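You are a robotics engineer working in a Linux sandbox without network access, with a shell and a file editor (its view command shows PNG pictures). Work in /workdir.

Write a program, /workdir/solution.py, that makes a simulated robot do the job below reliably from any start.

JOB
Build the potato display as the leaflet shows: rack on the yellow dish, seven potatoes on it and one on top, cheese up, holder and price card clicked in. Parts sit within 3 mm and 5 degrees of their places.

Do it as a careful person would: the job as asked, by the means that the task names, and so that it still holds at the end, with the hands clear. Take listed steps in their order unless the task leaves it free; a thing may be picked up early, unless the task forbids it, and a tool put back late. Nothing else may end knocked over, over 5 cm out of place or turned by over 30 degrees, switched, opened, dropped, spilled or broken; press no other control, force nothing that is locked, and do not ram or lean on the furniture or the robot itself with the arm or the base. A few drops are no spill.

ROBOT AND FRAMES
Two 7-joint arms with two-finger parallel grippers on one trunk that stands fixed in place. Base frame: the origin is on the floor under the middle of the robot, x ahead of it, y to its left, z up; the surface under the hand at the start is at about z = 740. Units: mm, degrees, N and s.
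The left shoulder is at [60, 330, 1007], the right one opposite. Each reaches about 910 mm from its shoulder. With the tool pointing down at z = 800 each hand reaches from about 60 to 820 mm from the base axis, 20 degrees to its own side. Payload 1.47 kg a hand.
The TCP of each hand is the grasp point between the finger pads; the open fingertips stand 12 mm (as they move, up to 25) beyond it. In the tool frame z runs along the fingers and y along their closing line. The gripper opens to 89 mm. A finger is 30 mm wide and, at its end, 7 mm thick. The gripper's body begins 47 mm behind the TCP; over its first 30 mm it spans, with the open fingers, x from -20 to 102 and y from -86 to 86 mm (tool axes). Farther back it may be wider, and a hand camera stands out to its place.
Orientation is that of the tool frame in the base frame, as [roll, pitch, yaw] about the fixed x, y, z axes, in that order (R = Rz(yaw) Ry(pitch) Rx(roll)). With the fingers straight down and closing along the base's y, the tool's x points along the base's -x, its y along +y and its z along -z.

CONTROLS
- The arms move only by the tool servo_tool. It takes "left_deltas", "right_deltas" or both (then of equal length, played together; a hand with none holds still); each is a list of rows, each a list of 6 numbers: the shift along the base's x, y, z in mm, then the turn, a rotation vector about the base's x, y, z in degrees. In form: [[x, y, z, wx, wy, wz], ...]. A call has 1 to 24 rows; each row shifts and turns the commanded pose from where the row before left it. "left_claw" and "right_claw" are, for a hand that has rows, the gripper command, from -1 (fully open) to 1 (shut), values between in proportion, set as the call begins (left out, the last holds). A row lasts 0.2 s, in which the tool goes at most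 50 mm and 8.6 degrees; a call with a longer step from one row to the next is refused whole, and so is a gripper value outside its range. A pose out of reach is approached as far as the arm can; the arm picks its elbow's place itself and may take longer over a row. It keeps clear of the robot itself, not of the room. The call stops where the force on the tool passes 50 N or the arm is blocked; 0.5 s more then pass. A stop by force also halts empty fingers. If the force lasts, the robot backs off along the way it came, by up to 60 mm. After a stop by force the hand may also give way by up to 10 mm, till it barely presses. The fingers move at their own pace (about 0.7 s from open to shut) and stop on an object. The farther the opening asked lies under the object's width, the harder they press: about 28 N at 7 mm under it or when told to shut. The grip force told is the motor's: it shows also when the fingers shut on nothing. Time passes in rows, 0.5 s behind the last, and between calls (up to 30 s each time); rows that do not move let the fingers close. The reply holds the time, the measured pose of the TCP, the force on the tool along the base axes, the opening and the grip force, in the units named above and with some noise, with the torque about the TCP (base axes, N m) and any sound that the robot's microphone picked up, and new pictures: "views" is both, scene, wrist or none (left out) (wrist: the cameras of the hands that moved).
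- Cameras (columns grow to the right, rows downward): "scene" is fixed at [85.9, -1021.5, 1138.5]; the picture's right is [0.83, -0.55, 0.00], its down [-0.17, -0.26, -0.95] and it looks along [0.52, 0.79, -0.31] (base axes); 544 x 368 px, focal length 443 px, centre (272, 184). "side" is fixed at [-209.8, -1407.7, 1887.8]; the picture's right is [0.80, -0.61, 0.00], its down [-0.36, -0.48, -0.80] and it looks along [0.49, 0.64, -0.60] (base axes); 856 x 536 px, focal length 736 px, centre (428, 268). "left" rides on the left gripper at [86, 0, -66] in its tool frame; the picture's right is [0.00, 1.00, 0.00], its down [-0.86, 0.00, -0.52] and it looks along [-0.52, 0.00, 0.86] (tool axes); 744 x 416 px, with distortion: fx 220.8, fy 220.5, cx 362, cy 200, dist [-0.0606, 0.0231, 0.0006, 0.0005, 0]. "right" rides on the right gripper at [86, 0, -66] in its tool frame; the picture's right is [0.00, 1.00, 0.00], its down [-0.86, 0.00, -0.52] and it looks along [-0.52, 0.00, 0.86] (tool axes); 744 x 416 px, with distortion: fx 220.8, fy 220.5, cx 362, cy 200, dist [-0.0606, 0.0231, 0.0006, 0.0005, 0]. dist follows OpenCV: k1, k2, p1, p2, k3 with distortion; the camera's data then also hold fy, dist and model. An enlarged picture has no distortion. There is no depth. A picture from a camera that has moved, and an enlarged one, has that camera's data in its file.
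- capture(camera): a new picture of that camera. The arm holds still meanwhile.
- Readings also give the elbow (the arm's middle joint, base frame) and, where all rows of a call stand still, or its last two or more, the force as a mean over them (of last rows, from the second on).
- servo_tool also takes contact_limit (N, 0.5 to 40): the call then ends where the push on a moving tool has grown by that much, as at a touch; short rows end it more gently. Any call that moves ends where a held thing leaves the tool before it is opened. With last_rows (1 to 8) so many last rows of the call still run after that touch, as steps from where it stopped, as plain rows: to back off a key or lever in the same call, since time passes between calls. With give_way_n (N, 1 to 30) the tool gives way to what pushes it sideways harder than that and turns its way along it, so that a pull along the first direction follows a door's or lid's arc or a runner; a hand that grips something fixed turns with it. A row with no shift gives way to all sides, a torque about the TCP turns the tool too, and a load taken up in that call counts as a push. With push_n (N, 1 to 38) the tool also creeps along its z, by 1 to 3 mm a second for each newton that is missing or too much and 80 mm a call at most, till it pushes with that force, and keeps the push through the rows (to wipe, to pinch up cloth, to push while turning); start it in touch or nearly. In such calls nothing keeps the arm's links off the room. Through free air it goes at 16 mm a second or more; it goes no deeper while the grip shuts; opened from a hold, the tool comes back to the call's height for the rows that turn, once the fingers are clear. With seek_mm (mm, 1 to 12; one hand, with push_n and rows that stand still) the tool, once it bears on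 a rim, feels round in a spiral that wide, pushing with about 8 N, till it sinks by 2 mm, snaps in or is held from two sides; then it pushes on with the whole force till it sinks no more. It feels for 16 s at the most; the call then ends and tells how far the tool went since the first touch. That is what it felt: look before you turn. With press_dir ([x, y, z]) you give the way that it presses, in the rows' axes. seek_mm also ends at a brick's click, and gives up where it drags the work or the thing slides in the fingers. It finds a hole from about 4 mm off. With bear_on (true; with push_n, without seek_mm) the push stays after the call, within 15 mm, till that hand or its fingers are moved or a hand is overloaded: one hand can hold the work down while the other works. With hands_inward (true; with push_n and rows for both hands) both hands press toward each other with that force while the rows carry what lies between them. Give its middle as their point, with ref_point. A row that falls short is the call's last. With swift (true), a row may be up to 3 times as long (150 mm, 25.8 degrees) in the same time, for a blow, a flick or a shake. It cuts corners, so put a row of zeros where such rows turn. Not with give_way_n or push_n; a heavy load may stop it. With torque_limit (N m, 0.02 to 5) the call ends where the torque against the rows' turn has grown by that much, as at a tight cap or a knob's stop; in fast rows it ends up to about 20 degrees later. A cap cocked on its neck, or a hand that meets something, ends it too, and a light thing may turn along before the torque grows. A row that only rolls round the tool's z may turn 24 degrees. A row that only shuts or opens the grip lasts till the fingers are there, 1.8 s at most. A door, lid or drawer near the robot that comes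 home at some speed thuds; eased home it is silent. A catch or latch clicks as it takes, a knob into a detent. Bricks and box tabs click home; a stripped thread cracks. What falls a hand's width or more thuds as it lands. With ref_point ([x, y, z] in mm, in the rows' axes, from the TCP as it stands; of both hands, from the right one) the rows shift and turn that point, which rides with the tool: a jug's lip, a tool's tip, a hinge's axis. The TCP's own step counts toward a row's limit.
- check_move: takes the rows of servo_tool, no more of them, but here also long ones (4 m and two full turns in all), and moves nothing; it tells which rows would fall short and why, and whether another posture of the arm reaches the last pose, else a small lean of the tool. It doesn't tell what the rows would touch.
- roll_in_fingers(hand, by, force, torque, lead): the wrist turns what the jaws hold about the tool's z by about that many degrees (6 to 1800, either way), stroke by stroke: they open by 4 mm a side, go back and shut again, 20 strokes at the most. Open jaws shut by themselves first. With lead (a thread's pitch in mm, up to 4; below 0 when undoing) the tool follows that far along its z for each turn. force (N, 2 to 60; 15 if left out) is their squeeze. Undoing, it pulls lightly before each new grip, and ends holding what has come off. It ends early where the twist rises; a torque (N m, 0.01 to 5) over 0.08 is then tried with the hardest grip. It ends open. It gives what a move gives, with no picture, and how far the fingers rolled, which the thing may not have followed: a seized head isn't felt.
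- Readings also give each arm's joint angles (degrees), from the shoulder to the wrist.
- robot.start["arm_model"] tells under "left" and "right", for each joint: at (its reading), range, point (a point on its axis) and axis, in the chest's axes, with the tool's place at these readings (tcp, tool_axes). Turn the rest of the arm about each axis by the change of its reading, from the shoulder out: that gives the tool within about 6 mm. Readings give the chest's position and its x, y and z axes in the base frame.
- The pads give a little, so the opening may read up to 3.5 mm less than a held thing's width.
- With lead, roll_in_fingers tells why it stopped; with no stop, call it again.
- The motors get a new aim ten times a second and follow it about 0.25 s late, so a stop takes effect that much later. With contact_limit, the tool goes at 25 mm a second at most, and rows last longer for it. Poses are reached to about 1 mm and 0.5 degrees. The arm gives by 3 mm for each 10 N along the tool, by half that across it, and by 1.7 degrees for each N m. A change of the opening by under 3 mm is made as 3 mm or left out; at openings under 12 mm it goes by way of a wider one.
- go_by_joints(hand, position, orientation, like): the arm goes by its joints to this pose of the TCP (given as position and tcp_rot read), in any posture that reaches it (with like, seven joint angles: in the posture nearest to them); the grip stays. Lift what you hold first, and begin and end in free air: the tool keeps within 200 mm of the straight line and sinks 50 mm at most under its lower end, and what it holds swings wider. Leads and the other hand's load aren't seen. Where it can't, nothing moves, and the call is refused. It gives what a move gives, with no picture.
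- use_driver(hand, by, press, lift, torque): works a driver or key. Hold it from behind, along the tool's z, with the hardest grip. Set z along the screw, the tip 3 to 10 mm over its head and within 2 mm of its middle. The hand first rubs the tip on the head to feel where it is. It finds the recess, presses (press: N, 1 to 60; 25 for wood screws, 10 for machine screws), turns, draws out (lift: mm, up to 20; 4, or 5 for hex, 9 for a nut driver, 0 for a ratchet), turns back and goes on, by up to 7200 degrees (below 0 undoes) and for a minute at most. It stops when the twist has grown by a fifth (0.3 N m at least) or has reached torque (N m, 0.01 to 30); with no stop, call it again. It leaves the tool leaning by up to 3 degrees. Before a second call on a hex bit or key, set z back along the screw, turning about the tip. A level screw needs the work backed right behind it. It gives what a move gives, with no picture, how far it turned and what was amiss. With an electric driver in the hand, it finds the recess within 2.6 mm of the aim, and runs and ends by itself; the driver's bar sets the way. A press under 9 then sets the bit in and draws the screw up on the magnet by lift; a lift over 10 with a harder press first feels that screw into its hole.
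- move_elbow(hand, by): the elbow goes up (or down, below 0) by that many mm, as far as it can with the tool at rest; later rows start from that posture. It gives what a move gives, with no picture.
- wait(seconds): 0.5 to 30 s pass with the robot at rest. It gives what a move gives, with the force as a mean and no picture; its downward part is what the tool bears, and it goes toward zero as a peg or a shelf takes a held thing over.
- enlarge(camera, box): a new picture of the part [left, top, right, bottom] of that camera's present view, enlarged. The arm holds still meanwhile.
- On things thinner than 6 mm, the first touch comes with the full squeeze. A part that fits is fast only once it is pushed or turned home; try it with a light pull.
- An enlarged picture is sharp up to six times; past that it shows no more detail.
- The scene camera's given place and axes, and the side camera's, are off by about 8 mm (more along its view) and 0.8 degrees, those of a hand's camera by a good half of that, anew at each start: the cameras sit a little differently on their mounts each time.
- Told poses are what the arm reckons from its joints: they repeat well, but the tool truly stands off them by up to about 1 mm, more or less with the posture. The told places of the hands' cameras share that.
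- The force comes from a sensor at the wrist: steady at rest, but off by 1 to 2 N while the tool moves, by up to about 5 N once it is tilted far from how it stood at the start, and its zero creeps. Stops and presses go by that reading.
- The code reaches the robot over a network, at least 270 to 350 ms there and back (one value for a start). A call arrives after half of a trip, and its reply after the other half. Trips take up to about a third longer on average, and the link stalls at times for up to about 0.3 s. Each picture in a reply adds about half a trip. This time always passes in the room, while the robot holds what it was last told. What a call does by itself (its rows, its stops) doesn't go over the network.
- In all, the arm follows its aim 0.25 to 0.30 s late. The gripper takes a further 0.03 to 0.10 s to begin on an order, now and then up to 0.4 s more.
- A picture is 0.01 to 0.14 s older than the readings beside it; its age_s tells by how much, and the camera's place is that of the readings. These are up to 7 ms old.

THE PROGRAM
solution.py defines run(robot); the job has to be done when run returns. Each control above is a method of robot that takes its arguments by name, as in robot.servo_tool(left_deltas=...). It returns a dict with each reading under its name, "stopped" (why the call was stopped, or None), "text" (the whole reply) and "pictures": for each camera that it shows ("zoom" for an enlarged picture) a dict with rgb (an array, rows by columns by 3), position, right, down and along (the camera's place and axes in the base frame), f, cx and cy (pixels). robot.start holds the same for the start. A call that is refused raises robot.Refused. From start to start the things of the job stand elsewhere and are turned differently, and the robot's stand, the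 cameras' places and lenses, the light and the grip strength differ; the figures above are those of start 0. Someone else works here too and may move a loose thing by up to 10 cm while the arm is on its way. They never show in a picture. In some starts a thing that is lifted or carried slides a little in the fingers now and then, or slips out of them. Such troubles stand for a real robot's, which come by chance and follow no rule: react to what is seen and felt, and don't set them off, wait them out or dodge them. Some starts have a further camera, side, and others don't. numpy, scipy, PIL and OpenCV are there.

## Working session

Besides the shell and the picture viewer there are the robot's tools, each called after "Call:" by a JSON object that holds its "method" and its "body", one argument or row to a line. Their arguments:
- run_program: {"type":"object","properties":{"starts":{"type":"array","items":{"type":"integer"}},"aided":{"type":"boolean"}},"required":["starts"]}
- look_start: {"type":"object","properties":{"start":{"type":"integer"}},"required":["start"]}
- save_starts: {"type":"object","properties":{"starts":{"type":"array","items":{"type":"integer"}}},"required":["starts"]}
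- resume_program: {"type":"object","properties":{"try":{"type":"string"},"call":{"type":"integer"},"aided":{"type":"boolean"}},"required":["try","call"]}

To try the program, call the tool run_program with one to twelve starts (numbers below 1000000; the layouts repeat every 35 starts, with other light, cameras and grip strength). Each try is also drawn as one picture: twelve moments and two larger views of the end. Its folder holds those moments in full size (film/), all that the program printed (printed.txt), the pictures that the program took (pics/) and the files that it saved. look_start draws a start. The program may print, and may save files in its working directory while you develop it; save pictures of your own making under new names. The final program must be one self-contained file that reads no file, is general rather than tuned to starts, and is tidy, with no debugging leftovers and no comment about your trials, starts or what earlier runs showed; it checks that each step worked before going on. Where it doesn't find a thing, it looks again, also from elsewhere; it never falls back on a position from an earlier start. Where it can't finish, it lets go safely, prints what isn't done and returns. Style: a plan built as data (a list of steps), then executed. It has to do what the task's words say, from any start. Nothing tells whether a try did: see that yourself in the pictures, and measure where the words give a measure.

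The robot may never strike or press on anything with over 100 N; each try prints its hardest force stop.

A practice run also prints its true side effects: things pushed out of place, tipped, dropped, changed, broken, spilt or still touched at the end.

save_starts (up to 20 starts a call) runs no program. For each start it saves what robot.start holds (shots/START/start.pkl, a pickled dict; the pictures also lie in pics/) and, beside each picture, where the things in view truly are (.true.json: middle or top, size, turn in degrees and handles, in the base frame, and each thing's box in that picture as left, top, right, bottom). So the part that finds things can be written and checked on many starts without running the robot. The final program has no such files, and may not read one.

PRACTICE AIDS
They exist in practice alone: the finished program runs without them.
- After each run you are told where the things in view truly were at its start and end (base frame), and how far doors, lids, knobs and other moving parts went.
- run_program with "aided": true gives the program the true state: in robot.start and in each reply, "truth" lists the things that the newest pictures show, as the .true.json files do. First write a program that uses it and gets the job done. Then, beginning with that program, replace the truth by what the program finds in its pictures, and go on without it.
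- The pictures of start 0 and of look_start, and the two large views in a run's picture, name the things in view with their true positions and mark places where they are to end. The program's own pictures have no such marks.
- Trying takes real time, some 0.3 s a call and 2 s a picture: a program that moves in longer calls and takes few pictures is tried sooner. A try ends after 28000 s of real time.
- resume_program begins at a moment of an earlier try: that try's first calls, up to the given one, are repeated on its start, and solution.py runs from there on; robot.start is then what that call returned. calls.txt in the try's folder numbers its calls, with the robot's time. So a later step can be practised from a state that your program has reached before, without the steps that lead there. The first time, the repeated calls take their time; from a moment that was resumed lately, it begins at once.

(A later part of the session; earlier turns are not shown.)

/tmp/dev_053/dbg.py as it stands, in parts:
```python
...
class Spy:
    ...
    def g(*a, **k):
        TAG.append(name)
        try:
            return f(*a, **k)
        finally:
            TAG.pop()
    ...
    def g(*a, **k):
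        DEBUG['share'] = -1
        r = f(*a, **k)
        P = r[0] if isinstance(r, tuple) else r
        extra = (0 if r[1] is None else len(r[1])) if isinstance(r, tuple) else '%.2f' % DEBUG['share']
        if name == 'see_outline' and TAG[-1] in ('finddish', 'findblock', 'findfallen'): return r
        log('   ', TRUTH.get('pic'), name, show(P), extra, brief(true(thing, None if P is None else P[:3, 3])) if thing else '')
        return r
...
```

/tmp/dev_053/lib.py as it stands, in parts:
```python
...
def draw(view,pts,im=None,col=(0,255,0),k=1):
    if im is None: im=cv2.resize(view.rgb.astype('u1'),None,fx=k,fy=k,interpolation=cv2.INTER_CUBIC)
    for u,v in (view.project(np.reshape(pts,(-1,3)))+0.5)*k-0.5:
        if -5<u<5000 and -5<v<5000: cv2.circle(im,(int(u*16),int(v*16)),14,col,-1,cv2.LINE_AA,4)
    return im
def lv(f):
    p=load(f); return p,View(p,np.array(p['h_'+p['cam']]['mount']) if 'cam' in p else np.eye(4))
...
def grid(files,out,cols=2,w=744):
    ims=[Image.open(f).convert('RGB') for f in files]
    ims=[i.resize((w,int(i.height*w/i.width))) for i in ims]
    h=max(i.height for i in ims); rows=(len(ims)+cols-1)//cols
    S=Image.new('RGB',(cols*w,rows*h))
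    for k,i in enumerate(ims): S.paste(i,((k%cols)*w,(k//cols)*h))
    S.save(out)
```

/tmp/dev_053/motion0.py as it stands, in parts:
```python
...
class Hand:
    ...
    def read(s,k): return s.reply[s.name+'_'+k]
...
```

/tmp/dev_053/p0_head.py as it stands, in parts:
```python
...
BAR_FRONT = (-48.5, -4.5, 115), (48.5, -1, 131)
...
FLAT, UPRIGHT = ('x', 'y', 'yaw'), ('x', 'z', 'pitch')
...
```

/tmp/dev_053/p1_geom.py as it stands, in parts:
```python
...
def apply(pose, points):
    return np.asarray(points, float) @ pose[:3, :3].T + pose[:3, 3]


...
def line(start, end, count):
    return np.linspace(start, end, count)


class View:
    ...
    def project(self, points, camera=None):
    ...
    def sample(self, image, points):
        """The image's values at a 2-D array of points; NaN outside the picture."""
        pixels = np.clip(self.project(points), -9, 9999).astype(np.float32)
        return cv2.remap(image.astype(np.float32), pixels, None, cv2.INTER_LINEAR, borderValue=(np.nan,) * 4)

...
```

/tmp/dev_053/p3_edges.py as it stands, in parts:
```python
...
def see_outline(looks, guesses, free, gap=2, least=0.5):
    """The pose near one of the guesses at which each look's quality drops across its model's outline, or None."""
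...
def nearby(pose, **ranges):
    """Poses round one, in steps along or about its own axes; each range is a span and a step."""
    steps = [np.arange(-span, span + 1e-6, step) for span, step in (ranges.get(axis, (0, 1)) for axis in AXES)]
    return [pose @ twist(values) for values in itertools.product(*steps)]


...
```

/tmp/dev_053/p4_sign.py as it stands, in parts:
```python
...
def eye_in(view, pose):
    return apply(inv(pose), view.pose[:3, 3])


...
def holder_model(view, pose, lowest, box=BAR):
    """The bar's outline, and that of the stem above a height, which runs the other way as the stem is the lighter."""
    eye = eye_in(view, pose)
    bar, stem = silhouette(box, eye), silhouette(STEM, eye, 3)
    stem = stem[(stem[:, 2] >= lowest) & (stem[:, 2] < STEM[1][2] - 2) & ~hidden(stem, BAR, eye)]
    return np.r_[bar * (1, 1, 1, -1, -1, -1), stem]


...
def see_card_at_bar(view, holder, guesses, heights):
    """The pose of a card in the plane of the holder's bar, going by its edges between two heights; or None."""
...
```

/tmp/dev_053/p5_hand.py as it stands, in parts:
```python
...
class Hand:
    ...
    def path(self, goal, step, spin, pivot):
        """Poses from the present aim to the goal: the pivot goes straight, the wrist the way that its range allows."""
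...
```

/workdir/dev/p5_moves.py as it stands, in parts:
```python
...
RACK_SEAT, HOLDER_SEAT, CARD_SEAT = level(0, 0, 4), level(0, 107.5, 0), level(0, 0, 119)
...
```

```bash
cd /workdir; sed -n '1,30p' runs/055_start128/log.txt | cut -c1-200; cat dev/p4_sign.py | sed -n 1,125p
```

```text
ACT potatoes found #0 0s R [83, -18, -50, 118, -14, 74, -142] [94, -391, 1296]
DONE potatoes found #5 14s
ACT left camera calibrated #5 14s R [26, -30, -32, 125, -16, 72, 0] [-27, -403, 1282]
    003_calibrate_lz see_potato None 0 T(488 118 764 yaw 177 tilt 0)
    004_calibrate_lz see_potato (490.0 118.2 783.7 yaw 177.2 tilt 0.4) 38 T(488 118 764 yaw 177 tilt 0)
    005_calibrate_lz see_potato (487.4 113.5 784.6 yaw 177.1 tilt 0.2) 39 T(488 118 764 yaw 177 tilt 0)
    006_calibrate_lz see_potato (490.0 116.7 785.7 yaw 177.4 tilt 0.6) 21 T(488 118 764 yaw 177 tilt 0)
    007_calibrate_lz see_potato (490.0 116.8 785.1 yaw 177.3 tilt 0.6) 39 T(488 118 764 yaw 177 tilt 0)
    008_calibrate_lz see_potato (489.3 116.1 784.3 yaw 177.3 tilt 0.5) 37 T(488 118 764 yaw 177 tilt 0)
    009_calibrate_lz see_potato (488.0 118.6 784.5 yaw 177.1 tilt 0.5) 36 T(488 118 764 yaw 177 tilt 0)
    mount [-1.0, 1.5, 2.1, -0.2, 0.5, -0.1] (487.3 116.2 784.0 yaw 177.5 tilt 0.1) 0.11
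DONE left camera calibrated #34 53s
ACT right camera calibrated #34 53s R [26, -30, -32, 125, -16, 72, 0] [-27, -403, 1282]
    011_calibrate_lz see_potato (487.0 115.5 783.2 yaw 177.4 tilt 0.5) 38 T(488 118 764 yaw 177 tilt 0)
    012_calibrate_rz see_potato (488.3 113.1 787.8 yaw 177.6 tilt 0.4) 39 T(488 118 764 yaw 177 tilt 0)
    013_calibrate_rz see_potato None 0 T(488 118 764 yaw 177 tilt 0)
    014_calibrate_rz see_potato (489.3 116.0 788.8 yaw 177.5 tilt 0.7) 32 T(488 118 764 yaw 177 tilt 0)
    015_calibrate_rz see_potato None 0 T(488 118 764 yaw 177 tilt 0)
    016_calibrate_rz see_potato (486.0 120.2 787.5 yaw 177.6 tilt 0.3) 37 T(488 118 764 yaw 177 tilt 0)
  TROUBLE #63 ['x', 'calibrate'] the potato was not seen from enough sides
ACT right camera calibrated #71 111s R [24, 32, 29, 82, -16, 70, -48] [229, -227, 1230]
    018_calibrate_lz see_potato (487.2 115.8 783.0 yaw 177.4 tilt 0.4) 21 T(488 118 764 yaw 177 tilt 0)
    019_calibrate_rz see_potato (488.4 112.8 787.9 yaw 177.6 tilt 0.5) 39 T(488 118 764 yaw 177 tilt 0)
    020_calibrate_rz see_potato (488.9 117.0 787.8 yaw 177.4 tilt 0.5) 38 T(488 118 764 yaw 177 tilt 0)
    021_calibrate_rz see_potato (489.2 116.0 788.7 yaw 177.5 tilt 0.6) 39 T(488 118 764 yaw 177 tilt 0)
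    022_calibrate_rz see_potato (488.9 116.4 789.4 yaw 177.4 tilt 0.1) 31 T(488 118 764 yaw 177 tilt 0)
    023_calibrate_rz see_potato (485.9 120.0 787.8 yaw 177.7 tilt 0.5) 37 T(488 118 764 yaw 177 tilt 0)
    mount [0.8, 1.4, 5.1, -0.0, -0.4, -0.2] (486.5 116.2 784.4 yaw 177.5 tilt 0.2) 0.07
DONE right camera calibrated #100 157s
    joints #106 172s right [-15, -25, 0, 126, 3, 70, -15] [439.4, -420.0, 1079.9] None


# ---------------------------------------------------------------- seeing the block, the holder and the card

HOLDER_STAND, CARD_STAND = level(-57.5, 0, -22), level(57.5, 0, -22)
HOLDER_LYING = frame(turn('x', -88.5)) @ level(0, 0, -123)
CARD_LYING = frame(turn('x', -90)) @ level(0, 0, -35, 180)
CARD_FACE = frame(turn('x', 90), (0, 0, 32))
CARD_CORNERS = np.array([(-45, 35, 0), (45, 35, 0), (45, -35, 0), (-45, -35, 0)], float)


def silhouette(box, eye, spacing=4):
    """The outline of a box (lowest and highest corner) as seen from a point; the box lies on the same side all round."""
    box, edges = np.array(box, float), []
    for axis, side in itertools.product(range(3), (0, 1)):
        if (eye[axis] - box[side, axis]) * (2 * side - 1) > 0:
            corners = [np.roll((side, u, v), axis) for u, v in ((0, 0), (1, 0), (1, 1), (0, 1))][::2 * side - 1]
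            edges += loop(np.array([box[corner, range(3)] for corner in corners]))
    pairs = [(tuple(a), tuple(b)) for a, b in edges]
    return outline([(a, b) for a, b in pairs if (b, a) not in pairs], spacing)


def hidden(points, box, eye):
    """Which points lie behind a box as seen from a point."""
    with np.errstate(divide='ignore'):
        cuts = (np.array(box, float)[:, None] - eye) / (points[:, :3] - eye)
    enter, leave = cuts.min(0).max(1), cuts.max(0).min(1)
    return (enter < leave) & (enter < 1)


def eye_in(view, pose):
    return apply(inv(pose), view.pose[:3, 3])


def block_model(view, pose):
    return silhouette(BLOCK, eye_in(view, pose), 6)


def bar_model(view, pose, lowest=0):
    edges = silhouette(BAR, eye_in(view, pose), 2)
    return edges[edges[:, 2] >= lowest]


def tip_model(view, pose):
    edges = silhouette(STEM, eye_in(view, pose), 1)
    return edges[edges[:, 2] < 4]


def holder_model(view, pose, lowest, box=BAR):
    """The bar's outline, and that of the stem above a height, which runs the other way as the stem is the lighter."""
    eye = eye_in(view, pose)
    bar, stem = silhouette(box, eye), silhouette(STEM, eye, 3)
    stem = stem[(stem[:, 2] >= lowest) & (stem[:, 2] < STEM[1][2] - 2) & ~hidden(stem, BAR, eye)]
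    return np.r_[bar * (1, 1, 1, -1, -1, -1), stem]


def card_model(view, pose, lowest):
    edges = silhouette(CARD, eye_in(view, pose), 3)
    return edges[edges[:, 2] >= lowest]


def see_card_at_bar(view, holder, guesses, heights):
    """The pose of a card in the plane of the holder's bar, going by its edges between two heights; or None."""
    likely = guesses[len(guesses) // 2]
    corners = view.project(apply(holder, list(itertools.product(*zip(*BAR)))))
    cv2.fillConvexPoly(view.rgb, cv2.convexHull(corners.astype(np.int32)), (np.nan,) * 3)
    edges = card_model(view, likely, heights[0])
    look = view, edges[edges[:, 2] < heights[1]], likeness(view, likely @ CARD_FACE, (32, 12))
    return see_outline([look], guesses, UPRIGHT)


def spot_block(view):
    """Rough poses of wooden oblongs of the block's size, likeliest first."""
    wood, yaws, scores = table_map(view, np.clip(woodiness(view.rgb), 0, 70), BLOCK_Z - 7, 4), range(-174, 1, 6), []
    for yaw in yaws:
        x, y = np.abs(stencil_axes(160, 4, yaw)) - np.reshape(BLOCK[1][:2], (2, 1, 1))
        inner, outer = (x < -5) & (y < -4), (x < 35) & (y < 34) & ((x > 9) | (y > 14))
        scores.append(np.nan_to_num(stand_out(wood, inner, outer), nan=-1))
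    return [level(*table_point(row, column, 4), BLOCK_Z, yaws[np.argmax(scores, 0)[row, column]])
            for value, row, column in peaks(np.max(scores, 0), 8, 30) if value > 12]


def beyond_block(block, points):
    """Level distance of points from the block."""
    return norm(np.maximum(np.abs(apply(inv(block), points)[..., :2]) - BLOCK[1][:2], 0), axis=-1)


def see_block(view, guess):
    guesses = nearby(guess, x=(28, 4), y=(28, 4), yaw=(12, 3))
    return see_outline([(view, block_model(view, guess), woodiness)], guesses, FLAT, gap=3, least=0.4)


def see_standing_holder(view, block):
    guess = block @ HOLDER_STAND
    guesses = nearby(guess, x=(6, 1.5), y=(6, 1.5), yaw=(8, 4))
    return see_outline([(view, holder_model(view, guess, 26), lightness)], guesses, FLAT)


def see_set_holder(view, seat):
    """The holder near its seat, going by the black top of its bar; or None."""
    looks, light = [(view, bar_model(view, seat, BAR[1][2]), blackness)], view.rgb.max(-1)
    holder = see_outline(looks, nearby(seat, x=(4, 2), y=(8, 2), z=(12, 3)), FLAT + ('z',))
    top = view.plan(light, (seat if holder is None else holder) @ level(0, 0, BAR[1][2]), (40, 2), 1)
    return holder if np.median(top) < 0.6 * np.median(light) else None


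def see_standing_card(view, block):
    """The card as it stands in its slot, square or askew; or None."""
    guess = block @ CARD_STAND
    looks = [(view, card_model(view, guess, 26), lightness)]
    card = see_outline(looks, nearby(guess, x=(6, 1.5), y=(6, 1.5), yaw=(8, 4)), FLAT, least=0.7)
    if card is None:
        guesses = nearby(guess @ level(0, 0, 50), x=(36, 3), z=(15, 3), pitch=(30, 6))
        card = see_outline(looks, [pose @ level(0, 0, -35) for pose in guesses], ('y',) + UPRIGHT, least=0.7)
    wood, face = (np.median(view.plan(woodiness(view.rgb), plane, (30, 12), 2)) for plane in (
        block @ HOLDER_STAND @ level(0, 0, 22), (guess if card is None else card) @ frame(turn('x', 90), (0, 0, 50))))
    return card if face < wood / 2 else None


# ---------------------------------------------------------------- seeing a fallen holder or card

def spot_holder(view):
    """Rough poses of black oblongs of the size of the holder's bar."""
    light = table_map(view, view.rgb.max(-1), TABLE_Z + 5, 2).T
    dark = (light < 0.5 * np.nanmedian(light)).astype(np.uint8)
```

```bash
cd /workdir; for k in cardsits holdersits; do echo $k; grep -h "OFF $k" runs/0[2-5]*/log.txt | tr -d '[],' | awk '{print $5}' | sort -n | uniq -c | awk '{printf "%s:%s ", $2, $1}'; echo;  grep -h "OFF $k" runs/0[2-5]*/log.txt | tr -d '[],' | awk '{printf "%.1f\n", sqrt($3*$3+$4*$4)}' | sort -n | tail -8 | tr '\n' ' '; echo; grep -h "OFF $k" runs/0[2-5]*/log.txt | tr -d '[],' | awk '{printf "%.1f\n", sqrt($6*$6+$7*$7+$8*$8)}' | sort -n | tail -8 | tr '\n' ' '; echo; done; grep -h "cardsits_lz see_outline" runs/0[45]*/log.txt | awk '{print $NF}' | paste - - | awk '{print $1}' | sort -n | head -20 | tr '\n' ' '; echo; grep -h "lineupcard_lz see_outline" runs/0[45]*/log.txt | awk '{print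 $NF}' | sort -n | head -20 | tr '\n' ' '; echo;  grep -h "holdersits_rz see_outline" runs/0[45]*/log.txt | awk '{print $NF}' | sort -n | head -20 | tr '\n' ' '; echo; grep -h "clickin" runs/055_start1[24]*/log.txt | cut -c1-150
```

```text
cardsits
-1.0:1 -0.7:1 -0.4:1 -0.3:2 -0.2:4 -0.1:2 -0.0:1 0.1:4 0.2:4 0.3:5 0.4:4 0.5:5 0.6:3 0.7:3 0.8:6 0.9:1 1.0:5 1.1:1 1.2:1 1.3:2 1.7:1 1.8:1 2.0:1 2.1:1 2.3:1 
0.7 0.8 0.8 0.9 1.1 1.2 1.4 1.8 
1.1 1.1 1.2 1.3 1.4 1.4 1.5 1.7 
holdersits
-0.5:2 -0.4:1 -0.3:1 -0.2:1 -0.1:7 0.1:1 0.2:3 0.3:11 0.4:6 0.5:4 0.6:9 0.7:4 0.8:3 0.9:6 1.2:1 1.3:1 1.4:2 
1.8 1.8 1.8 1.8 1.8 1.9 2.2 5.8 
0.5 0.5 0.6 0.6 0.6 0.6 0.7 0.8 
0.44 0.46 0.49 0.49 0.50 0.51 0.51 0.51 0.54 0.54 0.54 0.56 0.56 0.56 0.56 0.56 0.56 0.56 0.56 0.56 
0.21 0.21 0.36 0.39 0.39 0.40 0.40 0.49 0.51 0.52 0.52 0.54 0.54 0.54 0.55 0.55 0.55 0.56 0.57 0.57 
1.00 1.00 1.00 1.00 1.00 1.00 1.00 1.00 1.00 1.00 1.00 1.00 1.00 1.00 1.00 1.00 1.00 1.00 1.00 1.00 
    ! #663 clickin 1022s r [713.8, -129.6, 901.3] [-0.9, -2.1, 8.1] 12.0 [0, 31, 21, 99, -44, 28, 52] heard: snap
    ! #707 clickin 1094s r [721.4, -128.8, 1006.6] [0.3, -0.9, 7.3] 1.9 [-30, 53, 56, 69, 14, 63, -86] heard: snap
    ! #574 clickin 833s r [717.6, -270.6, 900.5] [-2.3, -0.5, 7.0] 11.8 [12, 24, -8, 110, -1, 15, 6] heard: snap
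    ! #624 clickin 908s r [725.1, -272.2, 1006.6] [-0.8, -0.1, 8.9] 1.9 [144, -60, -117, 53, -6, 83, -84] heard: snap
    ! #678 clickin 1024s r [714.2, -166.5, 902.6] [-1.2, -2.6, 9.3] 11.9 [-14, 31, 33, 101, -43, 28, 38] heard: snap
    ! #720 clickin 1092s r [722.0, -163.5, 1006.9] [0.3, 0.2, 7.0] 2.0 [-20, 54, 38, 53, 24, 82, -95] heard: snap
    ! #726 clickin 1123s r [581.8, -174.6, 901.3] [-2.5, 0.4, 9.3] 12.1 [-6, 6, 22, 132, -37, 17, 50] heard: snap
    ! #794 clickin 1219s r [591.8, -174.5, 983.9] [-1.2, 0.2, 1.0] 2.0 [-42, 22, 45, 108, 46, 64, -112] stopped in row 21 (right hand): the force on t
    ! #821 clickin 1345s r [696.7, -158.7, 900.7] [-2.9, -1.2, 8.2] 11.9 [25, 24, -10, 110, -11, 16, 24] heard: snap
    ! #863 clickin 1416s r [704.2, -158.4, 1006.9] [-0.8, -1.3, 8.0] 1.9 [18, 40, -21, 58, 39, 85, -95] heard: snap
    ! #693 clickin 992s r [726.9, -176.6, 902.1] [-1.2, -1.1, 7.7] 12.0 [-2, 30, 18, 99, -35, 26, 39] heard: snap
    ! #732 clickin 1054s r [735.3, -175.9, 1007.4] [-0.1, 0.1, 5.9] 2.0 [-24, 53, 41, 59, 24, 74, -93] heard: snap
    ! #673 clickin 1018s r [707.4, -149.1, 901.8] [-1.2, -0.4, 5.4] 11.9 [-17, 33, 38, 100, -47, 32, 42] heard: snap
    ! #723 clickin 1095s r [715.6, -147.5, 1007.1] [-0.3, -0.3, 6.3] 2.0 [-10, 47, 30, 54, 14, 80, -88] heard: snap
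    ! #702 clickin 1051s r [728.9, -145.0, 901.4] [-1.6, -1.8, 9.4] 12.0 [-9, 35, 31, 95, -47, 32, 46] heard: snap
    ! #752 clickin 1129s r [735.7, -143.5, 1007.9] [0.0, -0.6, 6.0] 2.0 [-28, 64, 66, 56, -2, 72, -81] heard: snap
    ! #696 clickin 1062s r [736.4, -118.1, 901.3] [-2.5, -1.4, 8.7] 11.9 [-8, 39, 34, 89, -50, 38, 51] heard: snap
    ! #742 clickin 1135s r [746.0, -119.0, 1007.3] [-0.3, -0.6, 7.0] 2.0 [-6, 51, 15, 53, 44, 77, -96] heard: snap
```

```bash
cd /workdir/dev; cat > /tmp/g.py <<'E'
from lib import *
grid(['../runs/055_start128/003_calibrate_lz.png','../runs/055_start128/013_calibrate_rz.png','../runs/055_start128/015_calibrate_rz.png','../runs/055_start128/020_calibrate_rz.png','../runs/055_start55/132_cardsits_lz.png','../runs/055_start145/128_cardsits_lz.png'],'/tmp/g.png',3,500)
E
./py /tmp/g.py
```

```text
(no output)
```

View /tmp/g.png

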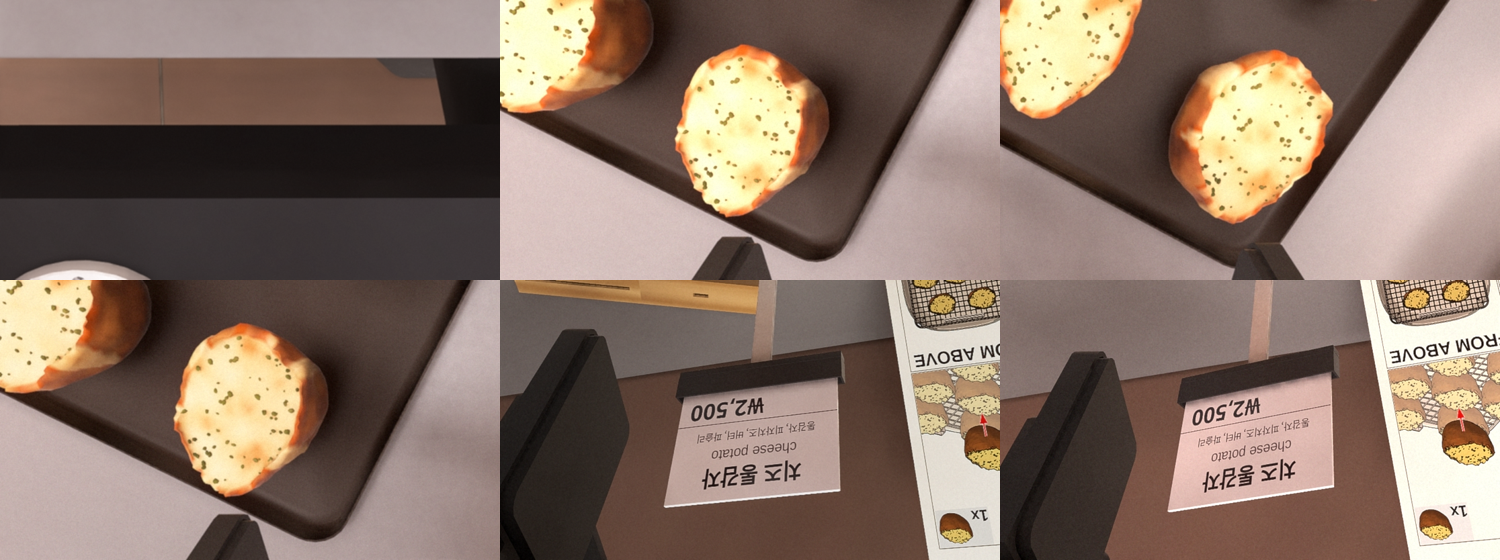

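```bash
cd /workdir; grep "lineupcard_lz see_outline None" runs/0[45]*/log.txt | cut -c1-120; cat > /tmp/b1.py <<'E'
from lib import *
ims=[]
for f in ('../runs/055_start55/132_cardsits_lz.json','../runs/055_start145/128_cardsits_lz.json'):
    p,v=lv(f); H=np.array(p['job']['holder'])
    bar=see_outline([(v,holder_model(v,H,95,BAR_FRONT),lightness)],nearby(H,x=(6,1.5),z=(6,1.5)),UPRIGHT,least=0.4)
    v.rgb=np.clip(v.rgb*1.8,0,255)
    im=draw(v,apply(bar,holder_model(v,H,95,BAR_FRONT)[:,:3]),k=4)
    c=((v.project(apply(bar,[(0,0,120)]))[0])*4).astype(int)
    ims.append(im[c[1]-220:c[1]+220,c[0]-600:c[0]+600])
Image.fromarray(np.vstack(ims)).save('/tmp/g.png')
E
cd dev; ./py /tmp/b1.py
```

```text
runs/046_start217/log.txt:    146_lineupcard_lz see_outline None 0.36 
runs/046_start217/log.txt:    147_lineupcard_lz see_outline None 0.39 
runs/046_start217/log.txt:    148_lineupcard_lz see_outline None 0.39 
runs/046_start217/log.txt:    149_lineupcard_lz see_outline None 0.21 
runs/046_start217/log.txt:    150_lineupcard_lz see_outline None 0.21 
```

View /tmp/g.png

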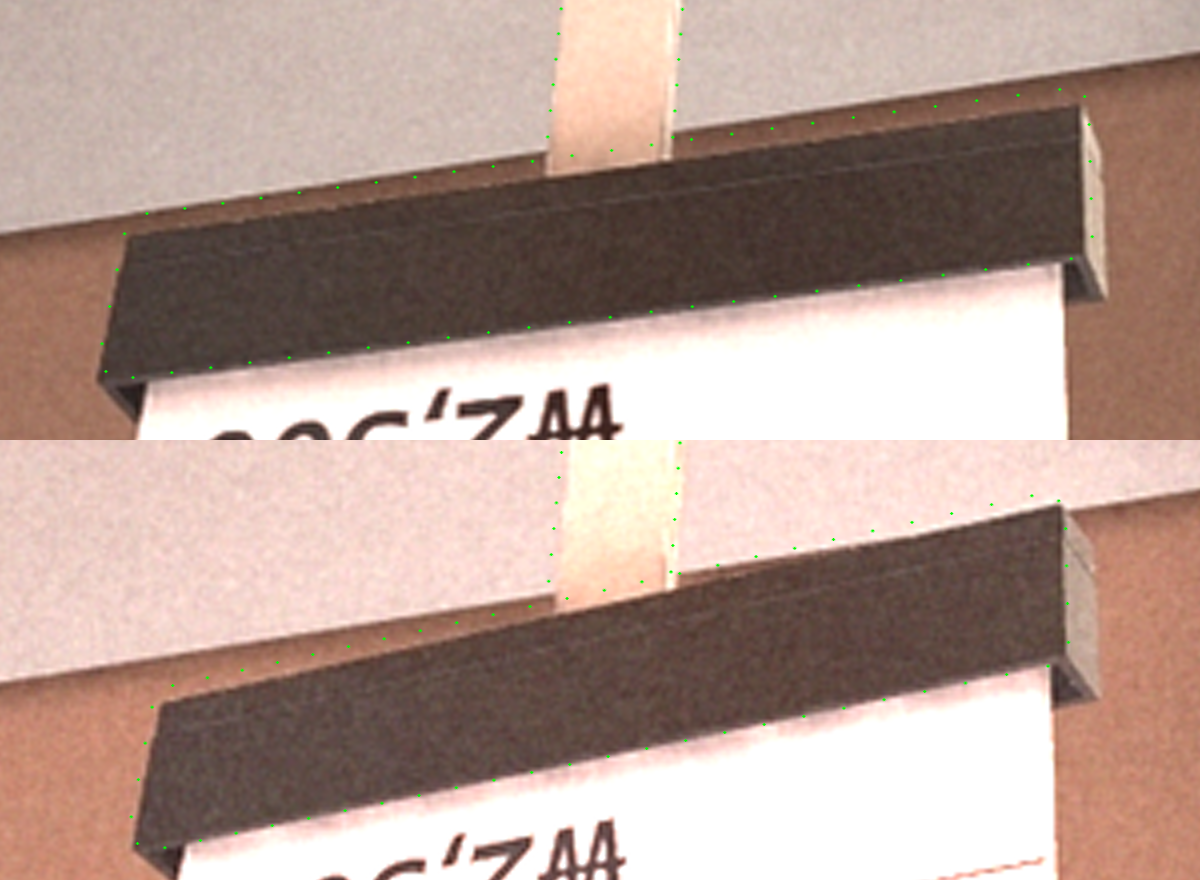

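```bash
cd /workdir; cat > /tmp/b2.py <<'E'
from lib import *
import re
def offs(v,P,a,b,q,sign):
    """signed position (mm along the picture-normal, in z of the pose) of the edge near segment a-b"""
    pts=line(a,b,20); d=np.arange(-4,4.01,0.1)
    ax=np.array([0,0,1.]) if abs(a[2]-b[2])<1e-6 else np.array([1.,0,0])
    prof=v.sample(q(v.rgb),apply(P,pts[:,None]+d[:,None]*ax))
    g=sign*gaussian_filter1d(np.nanmedian(prof,0),2,order=1)
    return d[g.argmax()],g.max()*10
R=[];R2=[]
red=lambda rgb:100*np.log(rgb[...,0]+20)
for log in sorted(glob.glob('../runs/0[45]*/log.txt')):
    L=open(log).read().split('\n')
    for i,l in enumerate(L):
        if 'OFF cardsits' in l:
            f=os.path.dirname(log)+'/'+L[i-1].split()[0]+'.json'
            if not os.path.exists(f[:-5]+'.png'): continue
            p,v=lv(f); H=np.array(p['job']['holder'])
            bar=see_outline([(v,holder_model(v,H,95,BAR_FRONT),lightness)],nearby(H,x=(6,1.5),z=(6,1.5)),UPRIGHT,least=0.3)
            card=see_card_at_bar(v,bar,nearby(bar@CARD_SEAT,x=(4,2),z=(12,2)),(18,71))
            P=card@inv(CARD_SEAT); p,v=lv(f)
            e=eye_in(v,P)
            row=[*offs(v,P,(-40,-4.5,131),(40,-4.5,131),red,1),*offs(v,P,(-40,-4.5,115),(40,-4.5,115),red,-1),
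                 *offs(v,P,(-48.5,-4.5,118),(-48.5,-4.5,129),red,-1),*offs(v,P,(48.5,-4.5,118),(48.5,-4.5,129),red,1),
                 *offs(v,P,(-6,-1.5,98),(-6,-1.5,110),red,1),*offs(v,P,(6,-1.5,98),(6,-1.5,110),red,-1),e[0],e[1],e[2]-123]
            R.append(row)
            k=[j for j in range(i) if 'lineupcard_lz see_outline' in L[j]]
            if k and 'cardsits' in L[k[-1]+3]+L[k[-1]+2]+L[k[-1]+4]:
                p,v2=lv(os.path.dirname(log)+'/'+L[k[-1]].split()[0]+'.json')
                R2.append([*offs(v2,P,(-40,4.5,131),(40,4.5,131),red,1),*offs(v2,P,(-40,-4.5,115),(40,-4.5,115),red,-1)])
R=np.array(R); print(len(R))
print('top front,  g,  bottom, g, left, g, right, g, steml,g, stemr,g, eye')
for q in (5,25,50,75,95): print(q,np.percentile(R,q,0))
for q in (5,25,50,75,95): print(q,np.percentile(R2,q,0))
E
cd dev; ./py /tmp/b2.py
```

```text
53
top front,  g,  bottom, g, left, g, right, g, steml,g, stemr,g, eye
5 [  -0.4    63.85   -0.74   55.53   -3.08   36.91   -0.78   48.1    -1.84   10.3    -0.68    8.46 -171.74 -296.23  149.38]
25 [  -0.1    74.67   -0.5    67.29   -0.9    57.66   -0.3    62.34   -1.3    19.65   -0.3    19.36 -146.17 -264.26  155.19]
50 [   0.2    82.23   -0.1    77.5     0.1    75.59   -0.1    70.49   -1.     26.28   -0.1    31.63 -129.   -255.65  157.61]
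75 [   0.4    89.01    0.1    96.      0.2    91.84    0.1    83.97   -0.8    40.19    0.     43.42 -105.5  -241.71  159.1 ]
95 [   0.84  100.19    0.5   118.67    0.4   119.76    0.4   105.99    0.5    56.32    0.24   53.83  -98.88 -235.76  162.91]
5 [-1.38 55.92 -0.9  53.89]
25 [-0.9  70.76 -0.4  67.39]
50 [-0.5  78.6   0.   79.13]
75 [-0.3  88.54  0.4  94.89]
95 [  0.1  123.31   0.8  116.32]
```

```bash
cd /workdir/dev; ls; cat mk.sh; wc -l p[0-9]*.py
```

```text
align.py
base0.py
bundle.npz
bundle.py
dbg.py
e1.py
e2.py
e3.py
e4.py
e5.py
e6.py
e7.py
e8.py
ed.py
hist.py
kin.py
lay.py
leaf.py
leafH0.npy
leaf_rect.png
lib.py
mk.sh
model.npy
motion0.py
near.py
p0_head.py
p1_geom.py
p2_potato.py
p3_calib.py
p3_edges.py
p4_rack.py
p4_sign.py
p5_hand.py
p5_moves.py
p6_job.py
p7_plan.py
py
reach.py
rep.py
res.sh
specks.txt
spk.py
t2.py
t3.py
t4.py
t5.py
t6.py
t7.py
t8.py
t9.py
t_geo.py
t_plan.py
t_pot.py
t_rack.py
t_rack2.py
t_sign.py
util.py
#!/bin/sh
cd /workdir/dev
ORDER="p0_head.py p1_geom.py p2_potato.py p3_calib.py p3_edges.py p4_rack.py p4_sign.py p5_hand.py p5_moves.py p6_job.py p7_plan.py"
cat $ORDER "$@" > ../solution.py
python3 -m pyflakes ../solution.py 2>/dev/null | head; python3 -c "import ast;ast.parse(open('../solution.py').read())"; wc -l ../solution.py
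    85 p0_head.py
   114 p1_geom.py
   120 p2_potato.py
    12 p3_calib.py
   154 p3_edges.py
   123 p4_rack.py
   191 p4_sign.py
   254 p5_hand.py
   137 p5_moves.py
   891 p6_job.py
    49 p7_plan.py
  2130 total
```

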